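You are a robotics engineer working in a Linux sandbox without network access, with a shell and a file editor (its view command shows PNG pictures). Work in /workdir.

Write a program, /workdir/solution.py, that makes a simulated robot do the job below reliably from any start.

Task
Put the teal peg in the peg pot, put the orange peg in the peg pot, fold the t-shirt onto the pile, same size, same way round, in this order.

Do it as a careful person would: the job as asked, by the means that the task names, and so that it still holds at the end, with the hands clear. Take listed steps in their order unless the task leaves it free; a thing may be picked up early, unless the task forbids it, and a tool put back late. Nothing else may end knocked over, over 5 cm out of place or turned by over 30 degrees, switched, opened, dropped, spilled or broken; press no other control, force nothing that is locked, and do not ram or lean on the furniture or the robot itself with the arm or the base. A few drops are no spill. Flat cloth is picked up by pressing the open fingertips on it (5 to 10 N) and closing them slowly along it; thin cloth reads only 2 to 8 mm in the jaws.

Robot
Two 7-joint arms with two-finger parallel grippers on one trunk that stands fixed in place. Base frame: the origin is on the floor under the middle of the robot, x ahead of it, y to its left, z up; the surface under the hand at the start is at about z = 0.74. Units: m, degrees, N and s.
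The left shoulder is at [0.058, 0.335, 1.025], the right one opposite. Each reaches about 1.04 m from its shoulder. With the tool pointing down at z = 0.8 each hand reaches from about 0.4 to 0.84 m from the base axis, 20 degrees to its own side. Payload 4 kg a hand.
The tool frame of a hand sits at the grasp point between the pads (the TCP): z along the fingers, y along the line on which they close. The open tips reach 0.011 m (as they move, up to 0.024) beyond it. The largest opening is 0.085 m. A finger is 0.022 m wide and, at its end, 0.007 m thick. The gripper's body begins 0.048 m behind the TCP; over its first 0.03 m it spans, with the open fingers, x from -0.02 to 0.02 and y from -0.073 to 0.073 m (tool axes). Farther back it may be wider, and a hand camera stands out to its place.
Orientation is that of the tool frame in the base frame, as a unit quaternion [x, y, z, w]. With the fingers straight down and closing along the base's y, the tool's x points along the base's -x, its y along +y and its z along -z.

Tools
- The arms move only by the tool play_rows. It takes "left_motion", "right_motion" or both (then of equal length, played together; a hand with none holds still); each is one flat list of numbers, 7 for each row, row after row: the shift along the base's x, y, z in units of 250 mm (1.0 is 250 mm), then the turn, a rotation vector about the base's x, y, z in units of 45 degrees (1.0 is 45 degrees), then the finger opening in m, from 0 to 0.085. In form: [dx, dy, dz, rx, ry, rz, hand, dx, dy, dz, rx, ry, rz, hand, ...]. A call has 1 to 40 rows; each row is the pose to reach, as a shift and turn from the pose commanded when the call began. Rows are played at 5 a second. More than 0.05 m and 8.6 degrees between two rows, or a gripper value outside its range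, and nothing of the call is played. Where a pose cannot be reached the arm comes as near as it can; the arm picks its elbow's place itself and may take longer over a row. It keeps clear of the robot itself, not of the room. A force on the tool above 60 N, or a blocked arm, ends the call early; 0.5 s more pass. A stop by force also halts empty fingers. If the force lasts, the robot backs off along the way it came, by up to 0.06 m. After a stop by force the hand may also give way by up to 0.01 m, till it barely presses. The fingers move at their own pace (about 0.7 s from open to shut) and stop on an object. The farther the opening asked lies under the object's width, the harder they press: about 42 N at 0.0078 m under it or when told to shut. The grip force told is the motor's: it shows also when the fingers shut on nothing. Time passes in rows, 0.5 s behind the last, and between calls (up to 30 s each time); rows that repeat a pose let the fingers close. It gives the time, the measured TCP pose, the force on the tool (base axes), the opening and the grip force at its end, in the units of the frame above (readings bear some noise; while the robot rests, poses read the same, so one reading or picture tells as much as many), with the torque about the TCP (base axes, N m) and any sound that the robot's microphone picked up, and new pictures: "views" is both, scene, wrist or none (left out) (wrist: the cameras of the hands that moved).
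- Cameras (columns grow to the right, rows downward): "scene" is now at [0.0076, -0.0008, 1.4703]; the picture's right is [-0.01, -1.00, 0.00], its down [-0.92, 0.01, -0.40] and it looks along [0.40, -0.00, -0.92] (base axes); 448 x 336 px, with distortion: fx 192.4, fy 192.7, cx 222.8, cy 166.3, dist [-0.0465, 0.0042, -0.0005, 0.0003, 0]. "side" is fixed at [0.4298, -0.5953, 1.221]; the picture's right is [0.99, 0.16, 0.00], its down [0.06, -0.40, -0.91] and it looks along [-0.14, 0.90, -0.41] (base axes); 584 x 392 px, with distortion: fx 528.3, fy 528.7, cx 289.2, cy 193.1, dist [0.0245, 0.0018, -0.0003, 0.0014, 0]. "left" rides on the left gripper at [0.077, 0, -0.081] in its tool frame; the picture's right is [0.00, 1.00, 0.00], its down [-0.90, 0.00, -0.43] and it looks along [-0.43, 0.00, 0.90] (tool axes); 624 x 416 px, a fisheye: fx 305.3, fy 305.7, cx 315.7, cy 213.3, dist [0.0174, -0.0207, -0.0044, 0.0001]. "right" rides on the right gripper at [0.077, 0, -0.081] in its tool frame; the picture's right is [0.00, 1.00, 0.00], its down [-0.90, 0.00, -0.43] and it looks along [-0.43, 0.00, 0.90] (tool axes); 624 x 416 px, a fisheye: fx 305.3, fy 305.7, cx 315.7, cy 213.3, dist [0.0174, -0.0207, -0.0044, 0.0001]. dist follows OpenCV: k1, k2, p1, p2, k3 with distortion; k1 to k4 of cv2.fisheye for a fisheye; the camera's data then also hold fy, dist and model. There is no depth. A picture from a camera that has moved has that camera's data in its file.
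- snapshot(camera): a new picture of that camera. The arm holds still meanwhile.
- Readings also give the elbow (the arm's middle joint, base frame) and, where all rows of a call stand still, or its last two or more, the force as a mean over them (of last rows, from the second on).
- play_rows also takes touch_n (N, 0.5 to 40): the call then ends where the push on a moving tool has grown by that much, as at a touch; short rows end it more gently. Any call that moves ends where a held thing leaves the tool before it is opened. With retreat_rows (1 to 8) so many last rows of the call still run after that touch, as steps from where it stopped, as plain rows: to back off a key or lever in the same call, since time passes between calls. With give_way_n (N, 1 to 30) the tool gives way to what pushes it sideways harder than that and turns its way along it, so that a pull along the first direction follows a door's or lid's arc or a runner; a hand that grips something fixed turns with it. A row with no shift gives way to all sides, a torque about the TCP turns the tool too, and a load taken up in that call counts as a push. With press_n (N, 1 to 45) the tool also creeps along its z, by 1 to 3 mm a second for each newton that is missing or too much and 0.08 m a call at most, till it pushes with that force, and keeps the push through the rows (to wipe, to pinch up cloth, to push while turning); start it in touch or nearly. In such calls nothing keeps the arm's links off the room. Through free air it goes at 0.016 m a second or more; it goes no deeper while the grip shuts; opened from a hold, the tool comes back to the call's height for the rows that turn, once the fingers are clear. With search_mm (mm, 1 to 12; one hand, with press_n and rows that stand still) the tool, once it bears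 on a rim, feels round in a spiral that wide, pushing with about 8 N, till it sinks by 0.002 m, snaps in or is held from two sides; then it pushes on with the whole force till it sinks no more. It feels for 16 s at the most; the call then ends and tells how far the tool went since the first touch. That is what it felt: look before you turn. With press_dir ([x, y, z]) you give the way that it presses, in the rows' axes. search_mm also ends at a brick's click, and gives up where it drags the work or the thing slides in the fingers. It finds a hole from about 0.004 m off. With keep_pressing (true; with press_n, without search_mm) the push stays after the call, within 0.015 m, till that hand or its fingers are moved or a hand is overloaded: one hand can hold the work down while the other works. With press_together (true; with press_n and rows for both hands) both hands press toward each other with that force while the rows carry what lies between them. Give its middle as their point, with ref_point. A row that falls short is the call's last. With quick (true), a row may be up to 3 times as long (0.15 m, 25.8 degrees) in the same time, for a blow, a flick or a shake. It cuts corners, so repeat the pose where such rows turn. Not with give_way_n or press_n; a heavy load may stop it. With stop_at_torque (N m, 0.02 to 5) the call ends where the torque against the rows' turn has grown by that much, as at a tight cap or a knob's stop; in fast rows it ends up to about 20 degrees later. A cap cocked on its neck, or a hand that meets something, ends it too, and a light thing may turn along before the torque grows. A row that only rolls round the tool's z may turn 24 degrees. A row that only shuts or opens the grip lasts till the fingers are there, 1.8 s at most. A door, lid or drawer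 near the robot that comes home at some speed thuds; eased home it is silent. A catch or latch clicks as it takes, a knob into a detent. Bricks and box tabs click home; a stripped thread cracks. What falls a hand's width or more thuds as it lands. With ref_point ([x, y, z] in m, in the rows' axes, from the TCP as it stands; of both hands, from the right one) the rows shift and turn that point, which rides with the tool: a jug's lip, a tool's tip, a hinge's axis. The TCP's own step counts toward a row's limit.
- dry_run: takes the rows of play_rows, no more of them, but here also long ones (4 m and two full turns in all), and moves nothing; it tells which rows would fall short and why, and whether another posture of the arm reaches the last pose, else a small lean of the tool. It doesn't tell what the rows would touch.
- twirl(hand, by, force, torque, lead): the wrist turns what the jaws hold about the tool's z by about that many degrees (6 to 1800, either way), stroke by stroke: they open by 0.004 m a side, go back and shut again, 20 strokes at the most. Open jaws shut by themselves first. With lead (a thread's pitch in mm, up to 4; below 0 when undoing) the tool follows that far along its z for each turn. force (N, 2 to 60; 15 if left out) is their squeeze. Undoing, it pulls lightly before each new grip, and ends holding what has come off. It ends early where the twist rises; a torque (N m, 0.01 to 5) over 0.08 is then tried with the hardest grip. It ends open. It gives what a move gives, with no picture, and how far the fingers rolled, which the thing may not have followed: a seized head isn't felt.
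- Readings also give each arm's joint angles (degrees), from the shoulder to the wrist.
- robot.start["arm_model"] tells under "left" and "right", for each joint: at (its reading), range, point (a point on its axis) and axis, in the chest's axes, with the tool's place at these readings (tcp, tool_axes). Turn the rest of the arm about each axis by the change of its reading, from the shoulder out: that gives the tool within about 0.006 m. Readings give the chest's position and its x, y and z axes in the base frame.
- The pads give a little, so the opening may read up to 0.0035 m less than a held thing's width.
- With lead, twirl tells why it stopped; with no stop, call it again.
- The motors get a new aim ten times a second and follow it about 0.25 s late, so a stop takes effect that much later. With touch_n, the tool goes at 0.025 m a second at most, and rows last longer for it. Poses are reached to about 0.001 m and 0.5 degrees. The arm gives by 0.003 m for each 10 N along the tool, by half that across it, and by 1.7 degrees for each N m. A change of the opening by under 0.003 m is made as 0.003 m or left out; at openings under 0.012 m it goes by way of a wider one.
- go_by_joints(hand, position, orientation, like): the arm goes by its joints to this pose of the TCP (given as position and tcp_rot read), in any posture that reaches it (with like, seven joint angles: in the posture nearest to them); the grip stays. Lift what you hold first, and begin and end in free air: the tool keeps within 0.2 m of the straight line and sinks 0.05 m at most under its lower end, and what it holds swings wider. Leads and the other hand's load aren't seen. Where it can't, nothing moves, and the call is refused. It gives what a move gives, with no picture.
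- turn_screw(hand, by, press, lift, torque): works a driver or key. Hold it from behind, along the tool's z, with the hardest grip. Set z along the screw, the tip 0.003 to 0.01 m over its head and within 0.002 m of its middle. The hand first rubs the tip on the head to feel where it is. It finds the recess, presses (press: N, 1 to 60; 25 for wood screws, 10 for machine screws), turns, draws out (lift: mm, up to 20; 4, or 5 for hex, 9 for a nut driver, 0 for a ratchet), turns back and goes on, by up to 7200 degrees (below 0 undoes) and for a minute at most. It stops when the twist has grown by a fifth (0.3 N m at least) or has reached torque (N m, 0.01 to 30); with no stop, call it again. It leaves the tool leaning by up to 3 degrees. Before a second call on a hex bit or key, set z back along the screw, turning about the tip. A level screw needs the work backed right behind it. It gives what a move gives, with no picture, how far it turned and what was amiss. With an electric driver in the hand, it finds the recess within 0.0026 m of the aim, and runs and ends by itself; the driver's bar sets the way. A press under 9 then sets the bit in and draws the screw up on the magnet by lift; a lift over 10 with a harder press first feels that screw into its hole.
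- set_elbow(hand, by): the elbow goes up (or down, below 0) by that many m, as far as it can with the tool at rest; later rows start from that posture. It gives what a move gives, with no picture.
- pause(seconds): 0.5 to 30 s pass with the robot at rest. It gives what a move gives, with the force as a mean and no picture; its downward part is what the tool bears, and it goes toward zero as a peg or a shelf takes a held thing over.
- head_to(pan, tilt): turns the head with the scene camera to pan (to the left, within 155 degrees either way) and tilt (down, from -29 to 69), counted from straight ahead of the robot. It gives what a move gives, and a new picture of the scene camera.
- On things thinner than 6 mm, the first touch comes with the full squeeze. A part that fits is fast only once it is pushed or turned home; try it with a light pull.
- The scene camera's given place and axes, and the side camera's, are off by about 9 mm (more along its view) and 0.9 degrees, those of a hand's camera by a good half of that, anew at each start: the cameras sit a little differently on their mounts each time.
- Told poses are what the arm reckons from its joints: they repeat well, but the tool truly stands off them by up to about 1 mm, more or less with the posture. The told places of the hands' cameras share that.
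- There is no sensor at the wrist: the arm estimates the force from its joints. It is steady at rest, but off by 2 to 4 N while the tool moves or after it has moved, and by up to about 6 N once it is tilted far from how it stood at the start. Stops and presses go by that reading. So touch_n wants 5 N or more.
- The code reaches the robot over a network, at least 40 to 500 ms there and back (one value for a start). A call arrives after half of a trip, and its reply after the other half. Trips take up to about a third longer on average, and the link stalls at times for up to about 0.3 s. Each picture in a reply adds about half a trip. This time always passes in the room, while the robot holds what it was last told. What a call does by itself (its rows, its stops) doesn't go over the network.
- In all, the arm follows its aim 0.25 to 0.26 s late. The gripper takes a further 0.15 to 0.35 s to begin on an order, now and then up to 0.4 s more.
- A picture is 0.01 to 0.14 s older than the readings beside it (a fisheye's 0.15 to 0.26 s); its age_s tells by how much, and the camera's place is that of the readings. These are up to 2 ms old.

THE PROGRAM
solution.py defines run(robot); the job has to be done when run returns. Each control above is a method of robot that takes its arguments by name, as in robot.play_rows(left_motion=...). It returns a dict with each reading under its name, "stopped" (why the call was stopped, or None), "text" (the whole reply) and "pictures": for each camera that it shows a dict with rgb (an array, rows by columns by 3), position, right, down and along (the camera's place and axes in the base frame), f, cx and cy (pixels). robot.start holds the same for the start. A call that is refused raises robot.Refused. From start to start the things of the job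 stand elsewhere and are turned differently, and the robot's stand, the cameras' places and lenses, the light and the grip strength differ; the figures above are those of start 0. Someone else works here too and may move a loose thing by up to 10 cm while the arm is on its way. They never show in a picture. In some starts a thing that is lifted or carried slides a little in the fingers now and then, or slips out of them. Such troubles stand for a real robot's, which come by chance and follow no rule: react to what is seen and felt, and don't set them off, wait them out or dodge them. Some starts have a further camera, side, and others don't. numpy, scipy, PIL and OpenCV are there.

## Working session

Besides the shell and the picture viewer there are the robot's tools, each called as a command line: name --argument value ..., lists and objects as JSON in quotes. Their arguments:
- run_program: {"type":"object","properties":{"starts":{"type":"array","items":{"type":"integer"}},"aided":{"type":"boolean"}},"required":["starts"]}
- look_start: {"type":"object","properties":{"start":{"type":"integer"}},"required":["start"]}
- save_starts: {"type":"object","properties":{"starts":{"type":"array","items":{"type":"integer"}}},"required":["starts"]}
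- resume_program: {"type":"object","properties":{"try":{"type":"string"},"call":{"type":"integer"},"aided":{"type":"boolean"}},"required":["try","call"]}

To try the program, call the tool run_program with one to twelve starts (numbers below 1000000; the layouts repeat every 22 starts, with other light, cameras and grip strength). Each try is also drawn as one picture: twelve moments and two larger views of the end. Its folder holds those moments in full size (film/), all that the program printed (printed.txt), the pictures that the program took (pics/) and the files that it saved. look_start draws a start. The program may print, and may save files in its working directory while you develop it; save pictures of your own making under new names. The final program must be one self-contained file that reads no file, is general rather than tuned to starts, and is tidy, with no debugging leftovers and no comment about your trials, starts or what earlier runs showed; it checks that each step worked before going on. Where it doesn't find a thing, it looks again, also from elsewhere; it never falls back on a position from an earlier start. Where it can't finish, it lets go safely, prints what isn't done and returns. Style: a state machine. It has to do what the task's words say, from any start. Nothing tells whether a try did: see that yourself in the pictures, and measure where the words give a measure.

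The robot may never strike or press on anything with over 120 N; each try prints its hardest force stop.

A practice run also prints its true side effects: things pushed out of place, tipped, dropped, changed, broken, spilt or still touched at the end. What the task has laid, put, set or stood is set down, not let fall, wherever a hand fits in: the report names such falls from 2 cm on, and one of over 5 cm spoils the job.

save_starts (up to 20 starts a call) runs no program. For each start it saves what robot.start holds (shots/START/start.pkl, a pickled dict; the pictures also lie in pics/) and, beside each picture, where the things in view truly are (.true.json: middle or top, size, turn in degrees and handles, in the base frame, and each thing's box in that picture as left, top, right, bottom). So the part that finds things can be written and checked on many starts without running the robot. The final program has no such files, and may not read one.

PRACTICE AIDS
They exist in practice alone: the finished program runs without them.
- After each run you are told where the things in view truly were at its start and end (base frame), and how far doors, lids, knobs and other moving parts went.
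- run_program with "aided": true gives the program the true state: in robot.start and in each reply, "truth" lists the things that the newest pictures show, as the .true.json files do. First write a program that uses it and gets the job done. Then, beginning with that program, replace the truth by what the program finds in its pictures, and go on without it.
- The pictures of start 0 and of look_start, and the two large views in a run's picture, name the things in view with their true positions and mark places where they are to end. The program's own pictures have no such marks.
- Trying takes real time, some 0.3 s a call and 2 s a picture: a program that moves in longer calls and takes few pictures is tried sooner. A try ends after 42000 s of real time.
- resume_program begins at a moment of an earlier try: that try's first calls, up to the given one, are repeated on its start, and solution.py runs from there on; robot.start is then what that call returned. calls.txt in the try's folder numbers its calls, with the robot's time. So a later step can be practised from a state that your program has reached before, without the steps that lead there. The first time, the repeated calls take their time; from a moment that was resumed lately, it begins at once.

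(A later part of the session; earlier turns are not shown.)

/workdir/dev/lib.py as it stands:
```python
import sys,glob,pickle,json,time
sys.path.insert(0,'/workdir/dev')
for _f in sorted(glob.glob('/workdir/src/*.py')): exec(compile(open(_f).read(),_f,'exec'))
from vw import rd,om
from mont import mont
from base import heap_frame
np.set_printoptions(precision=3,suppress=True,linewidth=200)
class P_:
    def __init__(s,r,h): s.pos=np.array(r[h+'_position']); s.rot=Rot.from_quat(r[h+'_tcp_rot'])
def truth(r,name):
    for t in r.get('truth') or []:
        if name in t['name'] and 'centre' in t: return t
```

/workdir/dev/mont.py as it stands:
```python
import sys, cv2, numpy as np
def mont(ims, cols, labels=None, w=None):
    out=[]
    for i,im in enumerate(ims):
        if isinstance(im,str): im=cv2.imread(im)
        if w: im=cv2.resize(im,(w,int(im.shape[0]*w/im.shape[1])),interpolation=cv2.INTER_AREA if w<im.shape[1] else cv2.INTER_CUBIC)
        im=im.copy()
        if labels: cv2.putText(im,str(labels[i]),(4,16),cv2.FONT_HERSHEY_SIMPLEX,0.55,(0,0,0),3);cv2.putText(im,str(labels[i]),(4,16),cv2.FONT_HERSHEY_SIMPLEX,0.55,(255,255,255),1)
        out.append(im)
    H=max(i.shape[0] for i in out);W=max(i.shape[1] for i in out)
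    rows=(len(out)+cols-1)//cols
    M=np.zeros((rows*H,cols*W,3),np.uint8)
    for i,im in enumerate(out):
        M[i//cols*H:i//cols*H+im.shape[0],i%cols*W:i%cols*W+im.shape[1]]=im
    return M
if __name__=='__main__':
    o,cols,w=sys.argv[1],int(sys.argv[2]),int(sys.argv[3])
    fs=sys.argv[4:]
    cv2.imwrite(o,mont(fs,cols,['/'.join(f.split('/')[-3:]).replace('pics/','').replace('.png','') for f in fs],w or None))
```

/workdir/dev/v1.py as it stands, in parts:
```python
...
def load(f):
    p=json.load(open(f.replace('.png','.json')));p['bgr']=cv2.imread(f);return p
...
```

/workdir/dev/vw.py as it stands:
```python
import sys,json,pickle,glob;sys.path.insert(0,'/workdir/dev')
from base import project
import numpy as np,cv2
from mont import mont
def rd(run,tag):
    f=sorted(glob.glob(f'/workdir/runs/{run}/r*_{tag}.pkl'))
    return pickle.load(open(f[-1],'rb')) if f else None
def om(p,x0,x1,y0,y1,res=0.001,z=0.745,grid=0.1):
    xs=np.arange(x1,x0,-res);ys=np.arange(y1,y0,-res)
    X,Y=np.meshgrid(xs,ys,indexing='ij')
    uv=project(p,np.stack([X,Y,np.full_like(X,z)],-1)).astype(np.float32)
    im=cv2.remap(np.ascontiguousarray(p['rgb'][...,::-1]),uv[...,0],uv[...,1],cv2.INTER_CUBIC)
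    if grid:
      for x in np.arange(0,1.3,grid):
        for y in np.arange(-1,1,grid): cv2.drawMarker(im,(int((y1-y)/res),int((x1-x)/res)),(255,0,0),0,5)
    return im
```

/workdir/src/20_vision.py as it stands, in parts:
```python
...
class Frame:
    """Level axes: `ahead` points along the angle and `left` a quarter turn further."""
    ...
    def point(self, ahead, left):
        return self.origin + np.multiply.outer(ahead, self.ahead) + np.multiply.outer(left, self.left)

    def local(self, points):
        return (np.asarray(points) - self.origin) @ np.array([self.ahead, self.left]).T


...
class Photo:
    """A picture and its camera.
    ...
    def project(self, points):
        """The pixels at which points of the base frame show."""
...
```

View /workdir/tmp/a.png

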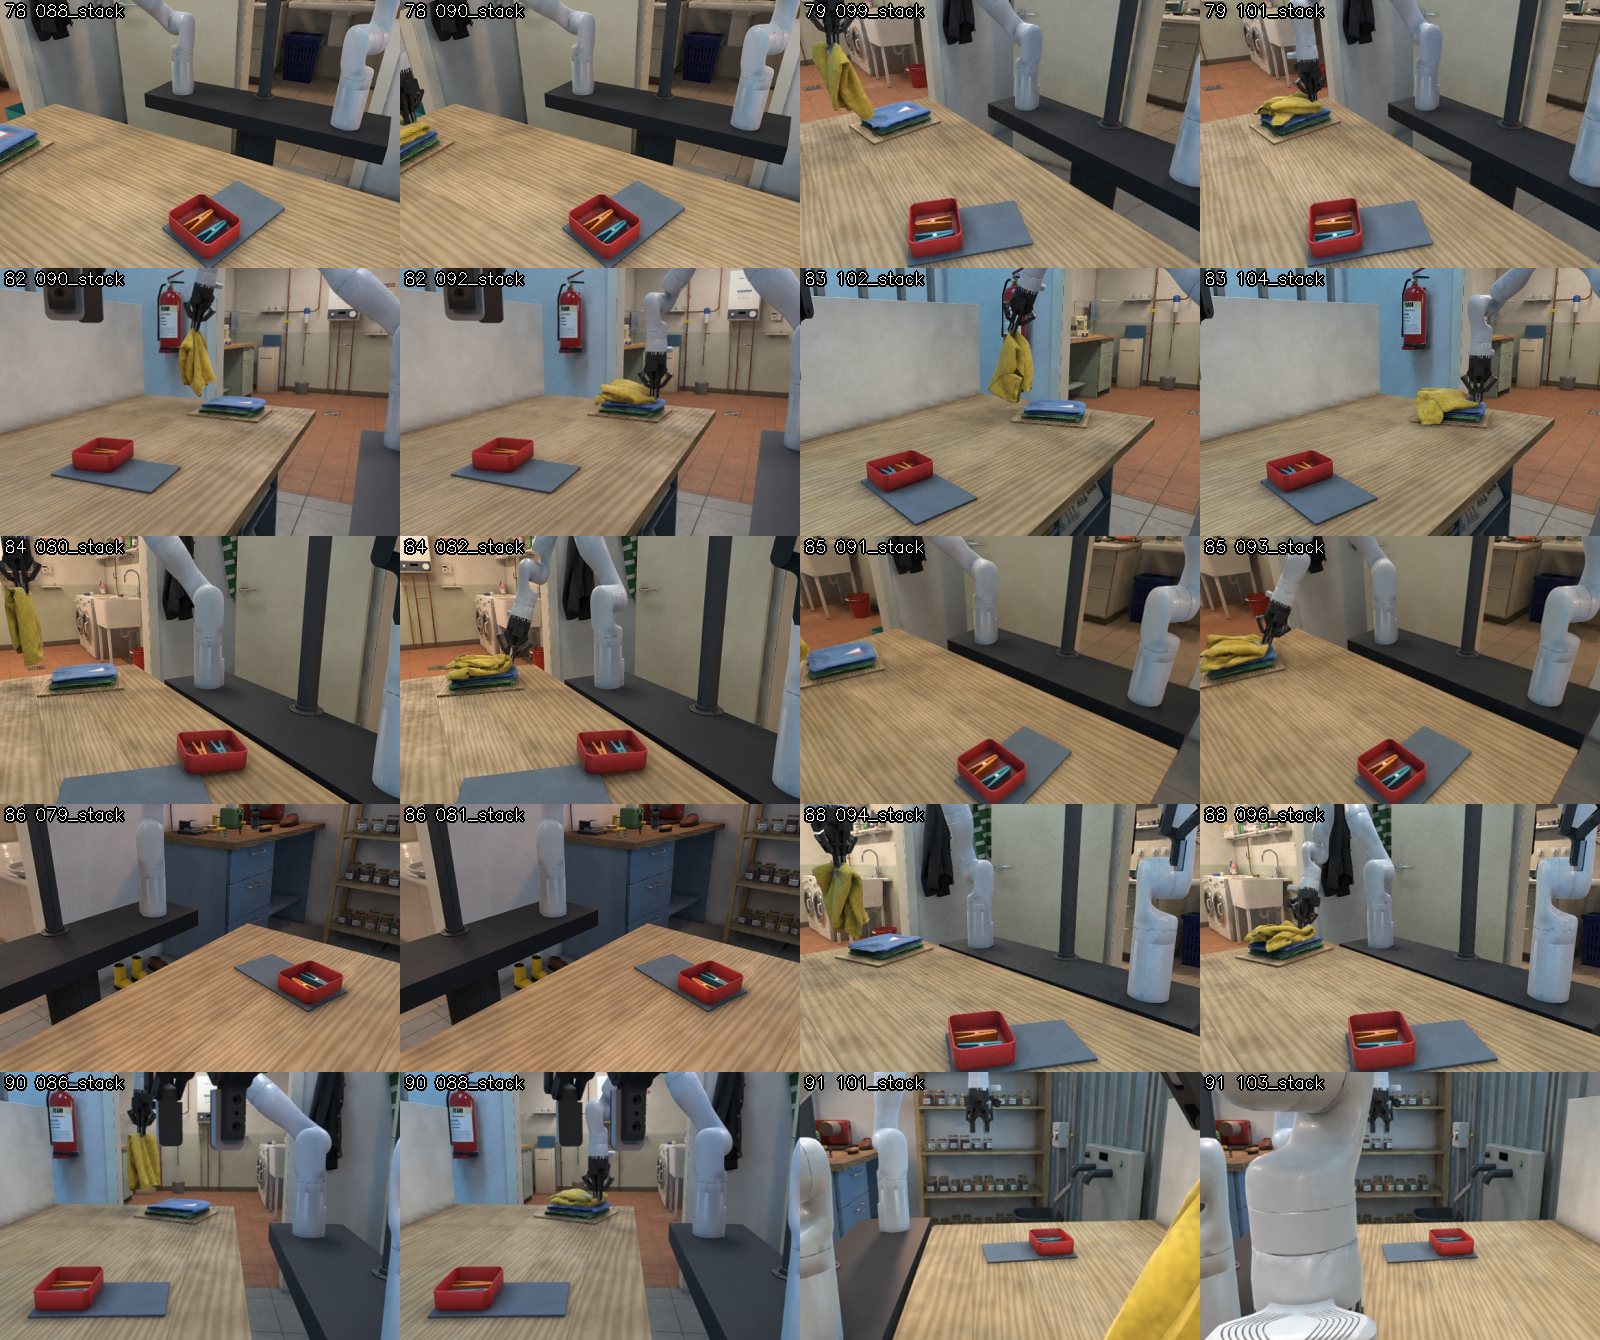

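```bash
cd /workdir; cat > tmp/r.py <<'E'
import sys; sys.path.insert(0,'/workdir/dev')
from lib import *
W=pickle.load(open('/workdir/tmp/world.pkl','rb'))
S=np.array([0.058,0.335]); SR=np.array([0.058,-0.335])
for n in range(22):
    w=W[n]; p=Frame(np.array(w['pile'][0][:2]),w['pile'][1]); t=Frame(np.array(w['table'][0][:2]),w['table'][1])
    d=lambda a,l,S=S: np.linalg.norm(p.point(a,l)-S)
    pl=t.local(p.origin); po=t.local(w['pot'][0][:2]); he=t.local(w['heap'][0][:2])
    print(n,'pile',np.round(p.origin,2),round(p.angle),'tab',round(t.angle),'L near/mid/far %.2f %.2f %.2f'%(d(-.1,.08),d(0,.08),d(.1,.08)),'R far %.2f'%d(.115,0,SR),'| pile in table: from front %.2f lat %.2f'%(pl[0]+.4,pl[1]),'front x %.2f'%t.point(-.4,0)[0],'pot %.2f %.2f'%(po[0]+.4,po[1]),'heap',np.round(w['heap'][0][:2],2))
E
python3 tmp/r.py
```

```text
0 pile [ 0.4  -0.47] 21 tab 0 L near/mid/far 0.80 0.80 0.81 R far 0.46 | pile in table: from front 0.20 lat -0.43 front x 0.19 pot 0.33 0.29 heap [ 0.35 -0.04]
1 pile [ 0.54 -0.47] 0 tab 0 L near/mid/far 0.82 0.87 0.93 R far 0.62 | pile in table: from front 0.33 lat -0.40 front x 0.21 pot 0.37 0.24 heap [ 0.47 -0.03]
2 pile [ 0.5  -0.54] -21 tab 0 L near/mid/far 0.86 0.93 1.01 R far 0.60 | pile in table: from front 0.23 lat -0.42 front x 0.27 pot 0.35 0.29 heap [ 0.47 -0.15]
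3 pile [ 0.37 -0.62] 2 tab 0 L near/mid/far 0.90 0.93 0.96 R far 0.51 | pile in table: from front 0.17 lat -0.37 front x 0.19 pot 0.33 0.34 heap [ 0.36 -0.26]
4 pile [ 0.49 -0.56] 21 tab 0 L near/mid/far 0.91 0.91 0.93 R far 0.57 | pile in table: from front 0.25 lat -0.40 front x 0.24 pot 0.37 0.33 heap [ 0.53 -0.22]
5 pile [ 0.53 -0.42] 16 tab 0 L near/mid/far 0.78 0.81 0.84 R far 0.58 | pile in table: from front 0.30 lat -0.38 front x 0.23 pot 0.32 0.30 heap [0.5  0.04]
6 pile [ 0.48 -0.47] -21 tab 0 L near/mid/far 0.79 0.86 0.94 R far 0.56 | pile in table: from front 0.32 lat -0.40 front x 0.17 pot 0.34 0.30 heap [ 0.44 -0.05]
7 pile [ 0.54 -0.56] -26 tab 0 L near/mid/far 0.88 0.97 1.05 R far 0.64 | pile in table: from front 0.28 lat -0.42 front x 0.26 pot 0.34 0.30 heap [ 0.45 -0.13]
8 pile [ 0.56 -0.5 ] -12 tab 0 L near/mid/far 0.85 0.92 0.99 R far 0.64 | pile in table: from front 0.33 lat -0.43 front x 0.22 pot 0.32 0.31 heap [ 0.42 -0.1 ]
9 pile [ 0.65 -0.56] 10 tab 0 L near/mid/far 0.96 1.00 1.04 R far 0.73 | pile in table: from front 0.29 lat -0.39 front x 0.36 pot 0.36 0.27 heap [ 0.68 -0.18]
10 pile [ 0.56 -0.53] 28 tab 0 L near/mid/far 0.92 0.92 0.93 R far 0.62 | pile in table: from front 0.21 lat -0.38 front x 0.34 pot 0.38 0.33 heap [ 0.63 -0.18]
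11 pile [ 0.5  -0.69] -23 tab 0 L near/mid/far 0.99 1.07 1.14 R far 0.68 | pile in table: from front 0.30 lat -0.42 front x 0.20 pot 0.37 0.36 heap [ 0.5  -0.22]
12 pile [ 0.82 -0.54] 8 tab 0 L near/mid/far 1.04 1.09 1.15 R far 0.89 | pile in table: from front 0.40 lat -0.46 front x 0.41 pot 0.33 0.24 heap [ 0.65 -0.03]
13 pile [ 0.55 -0.47] 11 tab 0 L near/mid/far 0.84 0.87 0.91 R far 0.61 | pile in table: from front 0.23 lat -0.39 front x 0.32 pot 0.37 0.22 heap [ 0.54 -0.12]
14 pile [0.95 0.14] 66 tab 46 L near/mid/far 0.82 0.83 0.86 R far 1.10 | pile in table: from front 0.28 lat -0.32 front x 0.53 pot 0.31 0.21 heap [0.72 0.35]
15 pile [ 0.63 -0.59] 29 tab 0 L near/mid/far 1.01 1.01 1.02 R far 0.70 | pile in table: from front 0.31 lat -0.42 front x 0.32 pot 0.33 0.26 heap [ 0.61 -0.23]
16 pile [ 0.6  -0.52] 2 tab 0 L near/mid/far 0.89 0.94 1.00 R far 0.68 | pile in table: from front 0.29 lat -0.42 front x 0.31 pot 0.37 0.22 heap [ 0.5  -0.07]
17 pile [ 0.65 -0.55] 18 tab 0 L near/mid/far 0.96 0.98 1.02 R far 0.72 | pile in table: from front 0.29 lat -0.41 front x 0.36 pot 0.35 0.25 heap [ 0.58 -0.12]
18 pile [ 0.41 -0.56] -11 tab 0 L near/mid/far 0.84 0.89 0.95 R far 0.52 | pile in table: from front 0.25 lat -0.42 front x 0.16 pot 0.15 0.24 heap [ 0.48 -0.16]
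19 pile [ 0.55 -0.5 ] -15 tab 0 L near/mid/far 0.84 0.92 0.99 R far 0.63 | pile in table: from front 0.34 lat -0.39 front x 0.21 pot 0.38 0.31 heap [ 0.46 -0.22]
20 pile [ 0.69 -0.53] -15 tab 0 L near/mid/far 0.95 1.03 1.11 R far 0.78 | pile in table: from front 0.33 lat -0.38 front x 0.36 pot 0.37 0.32 heap [ 0.63 -0.21]
21 pile [ 0.58 -0.14] 30 tab 0 L near/mid/far 0.60 0.63 0.67 R far 0.67 | pile in table: from front 0.21 lat -0.43 front x 0.37 pot 0.41 0.38 heap [0.65 0.23]
```

```bash
cd /workdir; cat > dev/fin.py <<'E'
# true measures after each stage: fin.py BATCH [starts] tags
import sys; sys.path.insert(0,'/workdir/dev')
from lib import *
for n in eval(sys.argv[2]):
    out=[]
    for tag in sys.argv[3].split(','):
        fs=[f for f in sorted(glob.glob(f'/workdir/runs/{sys.argv[1]}_start{n}/r*_{tag}*.pkl'))]
        for f in fs[::-1]:
            r=pickle.load(open(f,'rb')); s=truth(r,'yellow')
            if s and 'right' in r['pictures']:
                C=np.array(s['corners'])[:,:2]; e=np.linalg.norm(C-np.roll(C,1,0),axis=1)
                out.append(f"{tag}: size {np.round(s['size'],3).tolist()} top {s['top_z']:.3f} open {s['lies_open']} edges {np.round(e,3).tolist()}"); break
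    print(n,' | '.join(out))
E
python3 dev/fin.py 009 "[78,79,82,83,84,85,86,88,90,91]" fold_across,inspect; python3 - <<'E'
import pickle,glob,json
r=pickle.load(open(glob.glob('/workdir/runs/009_start86/r*_inspect.pkl')[0],'rb'))
for t in r['truth']: print(json.dumps(t)[:900])
E
```

```text
{"name": "teal peg", "centre": [0.734, 0.192, 0.758], "size": [0.076, 0.022, 0.017], "yaw": 164.0, "tilt": 0, "foot_top_z": [0.75, 0.767]}
{"name": "peg pot", "top": [0.725, 0.173, 0.75], "size": [0.11, 0.09], "yaw": -106.0}
{"name": "orange peg", "centre": [0.722, 0.152, 0.758], "size": [0.076, 0.022, 0.017], "yaw": -17.0, "tilt": 0, "foot_top_z": [0.75, 0.767]}
{"name": "yellow t-shirt", "centre": [0.695, -0.519, 0.808], "corners": [[0.595, -0.578, 0.804], [0.777, -0.62, 0.814], [0.803, -0.474, 0.807], [0.627, -0.418, 0.807]], "top_z": 0.842, "own_corners": [[0.786, -0.529, 0.8], [0.766, -0.561, 0.807], [0.69, -0.554, 0.811], [0.722, -0.526, 0.815]], "lies_open": 0.23, "neck": [0.793, -0.545, 0.797]}
{"name": "folded blue t-shirt", "centre": [0.698, -0.53, 0.78], "size": [0.189, 0.229, 0.021], "yaw": -106.0, "tilt": 0, "foot_top_z": [0.77, 0.791]}
{"name": "folded green t-shirt", "centre": [0.708, -0.529, 0.759], "size": [0.189, 0.229, 0.021], "yaw": -109.0, "tilt": 0, "foot_top_z": [0.747, 0.771]}
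{"name": "clothes board", "centre": [0.705, -0.527, 0.744], "size": [0.21, 0.26, 0.009], "yaw": -108.0, "tilt": 0, "foot_top_z": [0.74, 0.749]}Traceback (most recent call last):
  File "/workdir/dev/fin.py", line 12, in <module>
    out.append(f"{tag}: size {np.round(s['size'],3).tolist()} top {s['top_z']:.3f} open {s['lies_open']} edges {np.round(e,3).tolist()}"); break
                                       ~^^^^^^^^
KeyError: 'size'
```

```bash
cd /workdir; python3 - <<'E'
import sys; sys.path.insert(0,'/workdir/dev')
from lib import *
ims=[];lab=[]
for n in [78,86,90,84,79,91]:
    r=pickle.load(open(glob.glob(f'/workdir/runs/009_start{n}/r*_inspect.pkl')[0],'rb'))
    ph=Photo(r['pictures']['right']); s=truth(r,'yellow'); u,v=ph.project(s['centre']).astype(int)
    im=np.ascontiguousarray(r['pictures']['right']['rgb'][max(v-125,0):v+125,u-130:u+130,::-1]); ims.append(im);lab.append(n)
cv2.imwrite('/workdir/tmp/b.png',mont(ims,3,lab,480))
E
```

```text
(no output)
```

View /workdir/tmp/b.png

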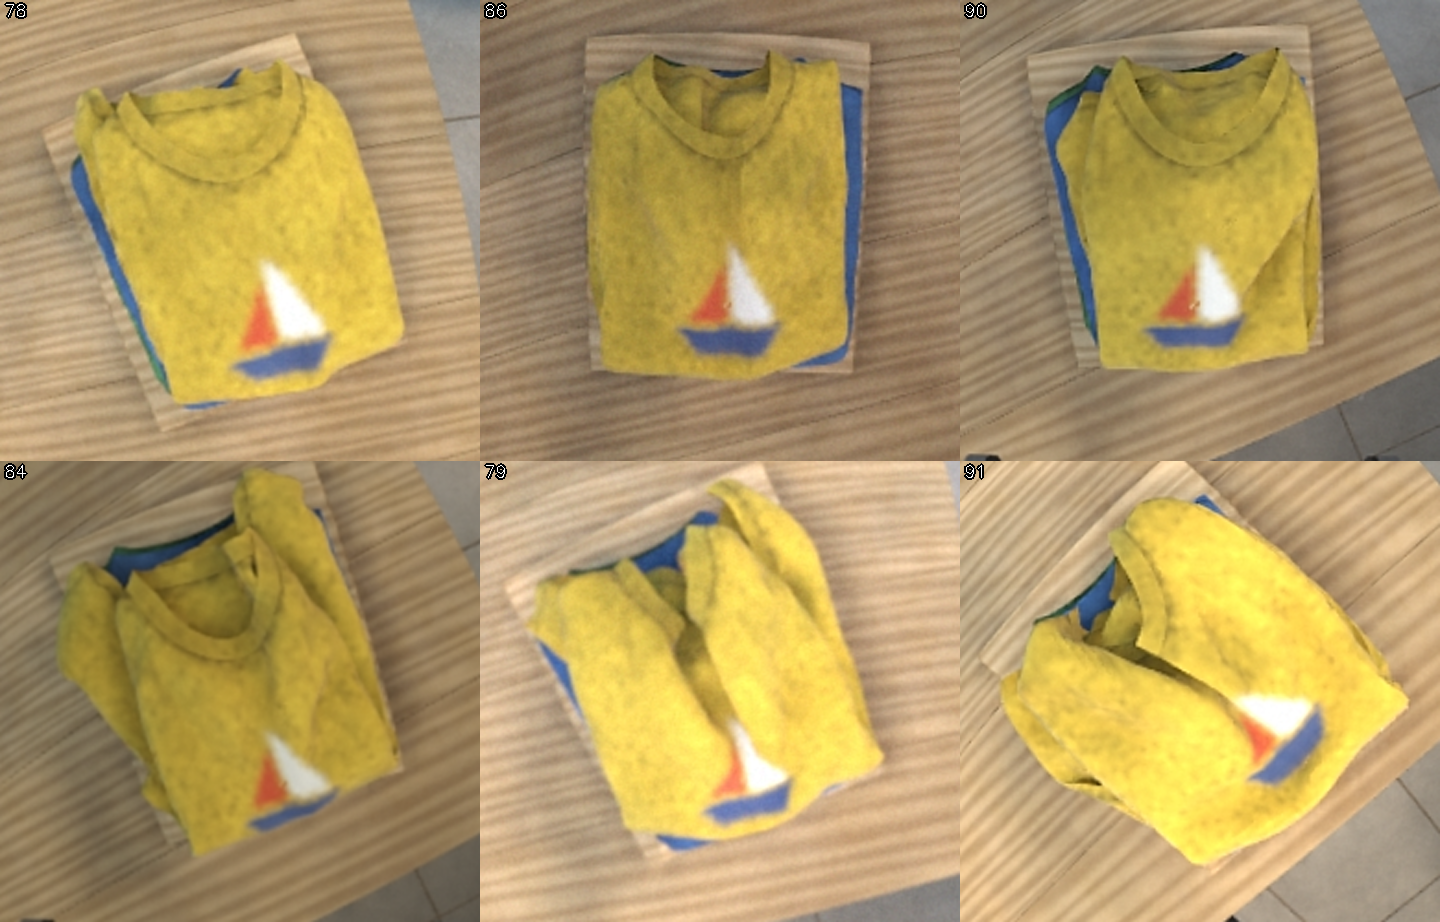

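```bash
cd /workdir; sed -i "s/size {np.round(s\['size'\],3).tolist()} //" dev/fin.py; python3 dev/fin.py 009 "[78,79,82,83,84,85,86,88,90,91]" smooth,fold_first,fold_second,fold_across,inspect | sed -E 's/edges \[[^]]*\] \|/|/g'; cat start0/pics/000_scene.png.json 2>/dev/null | head -c 600; ls start0/pics shots/0 shots/0/pics; cat shots/0/pics/*scene*.true.json | python3 -c "
import json,sys
d=json.load(sys.stdin)
for t in (d if isinstance(d,list) else d.get('things',d)): print(json.dumps(t)[:400])"
```

```text
78 smooth: top 0.762 open 0.99 | fold_first: top 0.783 open 0.71 | fold_second: top 0.773 open 0.48 | fold_across: top 0.787 open 0.28 | inspect: top 0.832 open 0.25 edges [0.22, 0.159, 0.178, 0.167]
79 smooth: top 0.764 open 0.97 | fold_first: top 0.767 open 0.73 | fold_second: top 0.790 open 0.55 | fold_across: top 0.781 open 0.3 | inspect: top 0.844 open 0.25 edges [0.18, 0.18, 0.209, 0.143]
82 fold_first: top 0.779 open 0.71 | fold_second: top 0.779 open 0.58 | fold_across: top 0.782 open 0.3 | inspect: top 0.853 open 0.24 edges [0.162, 0.175, 0.16, 0.164]
83 smooth: top 0.771 open 0.93 | fold_first: top 0.770 open 0.73 | fold_second: top 0.776 open 0.54 | fold_across: top 0.784 open 0.29 | inspect: top 0.843 open 0.3 edges [0.194, 0.117, 0.19, 0.222]
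84 fold_first: top 0.774 open 0.68 | fold_second: top 0.779 open 0.48 | fold_across: top 0.782 open 0.29 | inspect: top 0.834 open 0.26 edges [0.161, 0.223, 0.15, 0.208]
85 fold_first: top 0.766 open 0.72 | fold_second: top 0.782 open 0.55 | fold_across: top 0.777 open 0.3 | inspect: top 0.861 open 0.26 edges [0.156, 0.198, 0.154, 0.162]
86 fold_first: top 0.776 open 0.72 | fold_second: top 0.785 open 0.48 | fold_across: top 0.786 open 0.25 | inspect: top 0.842 open 0.23 edges [0.163, 0.187, 0.148, 0.185]
88 fold_first: top 0.771 open 0.75 | fold_second: top 0.781 open 0.53 | fold_across: top 0.788 open 0.28 | inspect: top 0.844 open 0.25 edges [0.197, 0.171, 0.196, 0.14]
90 fold_first: top 0.778 open 0.69 | fold_second: top 0.789 open 0.44 | fold_across: top 0.786 open 0.25 | inspect: top 0.838 open 0.23 edges [0.148, 0.209, 0.128, 0.194]
91 smooth: top 0.761 open 0.95 | fold_first: top 0.772 open 0.75 | fold_second: top 0.778 open 0.55 | fold_across: top 0.775 open 0.29 | inspect: top 0.847 open 0.27 edges [0.184, 0.177, 0.195, 0.166]
shots/0:
pics
start.pkl

shots/0/pics:
000_left.json
000_left.png
000_left.true.json
000_right.json
000_right.png
000_right.true.json
000_scene.json
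000_scene.png
000_scene.true.json
000_side.json
000_side.png
000_side.true.json

start0/pics:
000_left.json
000_left.png
000_right.json
000_right.png
000_scene.json
000_scene.png
000_side.json
000_side.png
{"name": "teal peg", "centre": [0.343, 0.136, 0.748], "size": [0.076, 0.022, 0.017], "yaw": -1.0, "tilt": 0, "foot_top_z": [0.74, 0.757], "box": [186, 146, 192, 164]}
{"name": "peg pot", "top": [0.522, 0.25, 0.75], "size": [0.11, 0.09], "yaw": -118.0}
{"name": "orange peg", "centre": [0.369, 0.228, 0.752], "size": [0.076, 0.022, 0.017], "yaw": -71.0, "tilt": 6, "foot_top_z": [0.74, 0.764], "box": [157, 145, 177, 154]}
{"name": "yellow t-shirt", "centre": [0.351, -0.04, 0.775], "corners": [[0.262, -0.049, 0.742], [0.388, -0.15, 0.751], [0.461, -0.008, 0.741], [0.331, 0.073, 0.742]], "top_z": 0.858, "own_corners": [[0.305, -0.037, 0.743], [0.344, -0.051, 0.741], [0.383, -0.119, 0.741], [0.351, 0.065, 0.741]], "lies_open": 0.21, "neck": [0.406, -0.036, 0.746], "box": [203, 130, 257, 174]}
{"name": "peg pot", "centre": [0.522, 0.25, 0.766], "size": [0.12, 0.1, 0.04], "yaw": -118.0, "tilt": 0, "foot_top_z": [0.746, 0.786], "box": [147, 103, 182, 132]}
{"name": "peg mat", "centre": [0.465, 0.281, 0.743], "size": [0.14, 0.24, 0.006], "yaw": -118.0, "tilt": 0, "foot_top_z": [0.74, 0.746], "box": [128, 115, 185, 160]}
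```

```bash
cd /workdir; sed -n '86,96p' runs/009_start79/calls.txt | cut -c1-150; for n in 79 85 91 88 82; do grep -B6 "== stack" runs/009_start$n/log.txt | grep -v TRUE | cut -c1-170 | tail -4; done; grep -E "search (pot|pile)" runs/009_start79/log.txt
```

```text
86 230.1 s play_rows
87 231.1 s play_rows
88 232.7 s play_rows
89 236.8 s play_rows
90 236.8 s snapshot
91 238.8 s play_rows
92 243.7 s play_rows
93 247.8 s play_rows
94 250.7 s play_rows
95 253.8 s play_rows
96 254.7 s play_rows
91 [+3261] fold_across release<fold_across play_rows n4 t238.8  | l [0.349, -0.039, 0.829] F[-0.3, 0.0, -0.7] w0.03 j[24, 37, -30, 109, 14, 29, -5] | r [0.332, -0.198, 0.
92 [+3277] fold_across look<spread play_rows n22 t243.7  | l [0.471, -0.008, 1.017] F[0.5, 1.3, -0.1] w0.0848 j[41, 32, 4, 69, -2, 79, -124] | r [0.451, -0.25, 1.017] F[-
    spread {'origin': [0.3091, -0.1172], 'angle': -4.4} len 0.256 area 0.043
== stack
83 [+2741] fold_across release<fold_across play_rows n4 t212.8  | l [0.339, 0.011, 0.829] F[-1.5, -1.0, 1.5] w0.0295 j[18, 33, -32, 117, 16, 25, -3] | r [0.318, -0.155, 0
84 [+2761] fold_across look<spread play_rows n22 t217.8  | l [0.446, 0.036, 1.018] F[-1.2, -0.7, 1.0] w0.0853 j[36, 26, -2, 79, 1, 76, -123] | r [0.428, -0.204, 1.017] F[
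    spread {'origin': [0.2946, -0.072], 'angle': -4.4} len 0.237 area 0.0432
== stack
92 [+3217] fold_across release<fold_across play_rows n4 t245.4  | l [0.348, -0.133, 0.83] F[-0.2, -0.2, -0.5] w0.0297 j[35, 42, -29, 96, 19, 35, -20] | r [0.346, -0.307, 
93 [+3245] fold_across look<spread play_rows n22 t250.5  | l [0.436, -0.099, 1.018] F[0.3, -0.6, -0.9] w0.0851 j[51, 37, 4, 59, -3, 84, -134] | r [0.439, -0.341, 1.017] F
    spread {'origin': [0.3263, -0.2204], 'angle': 0.5} len 0.224 area 0.0413
== stack
85 [+3434] fold_across release<fold_across play_rows n4 t240.5  | l [0.349, 0.036, 0.829] F[0.8, 0.6, 0.1] w0.0305 j[6, 36, -43, 118, 28, 28, -12] | r [0.342, -0.107, 0.8
86 [+3459] fold_across look<spread play_rows n22 t245.7  | l [0.442, 0.073, 1.017] F[0.2, 1.7, -1.6] w0.0851 j[23, 23, -15, 84, 6, 74, -125] | r [0.426, -0.168, 1.018] F[
    spread {'origin': [0.2877, -0.0376], 'angle': -3.7} len 0.241 area 0.0397
== stack
82 [+3314] fold_across release<fold_across play_rows n4 t240.5  | l [0.355, -0.051, 0.83] F[-0.6, -0.2, 1.4] w0.0296 j[28, 36, -26, 108, 12, 29, -5] | r [0.358, -0.221, 0
83 [+3329] fold_across look<spread play_rows n22 t245.7  | l [0.472, -0.024, 1.017] F[0.9, -1.0, 0.6] w0.0853 j[45, 33, 9, 66, -5, 81, -125] | r [0.462, -0.266, 1.018] F[
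    spread {'origin': [0.3296, -0.1392], 'angle': -2.4} len 0.228 area 0.0436
== stack
    search pile {'origin': [0.559, -0.4791], 'angle': 9.9} 0.229 0.19
    search pot {'origin': [0.6908, 0.1418], 'angle': 67.2} 0.129 0.107
    search pot {'origin': [0.6879, 0.1408], 'angle': 66.9} 0.128 0.107
    search pot {'origin': [0.6882, 0.1409], 'angle': 66.9} 0.129 0.108
    search pile {'origin': [0.5576, -0.482], 'angle': 9.8} 0.228 0.189
```

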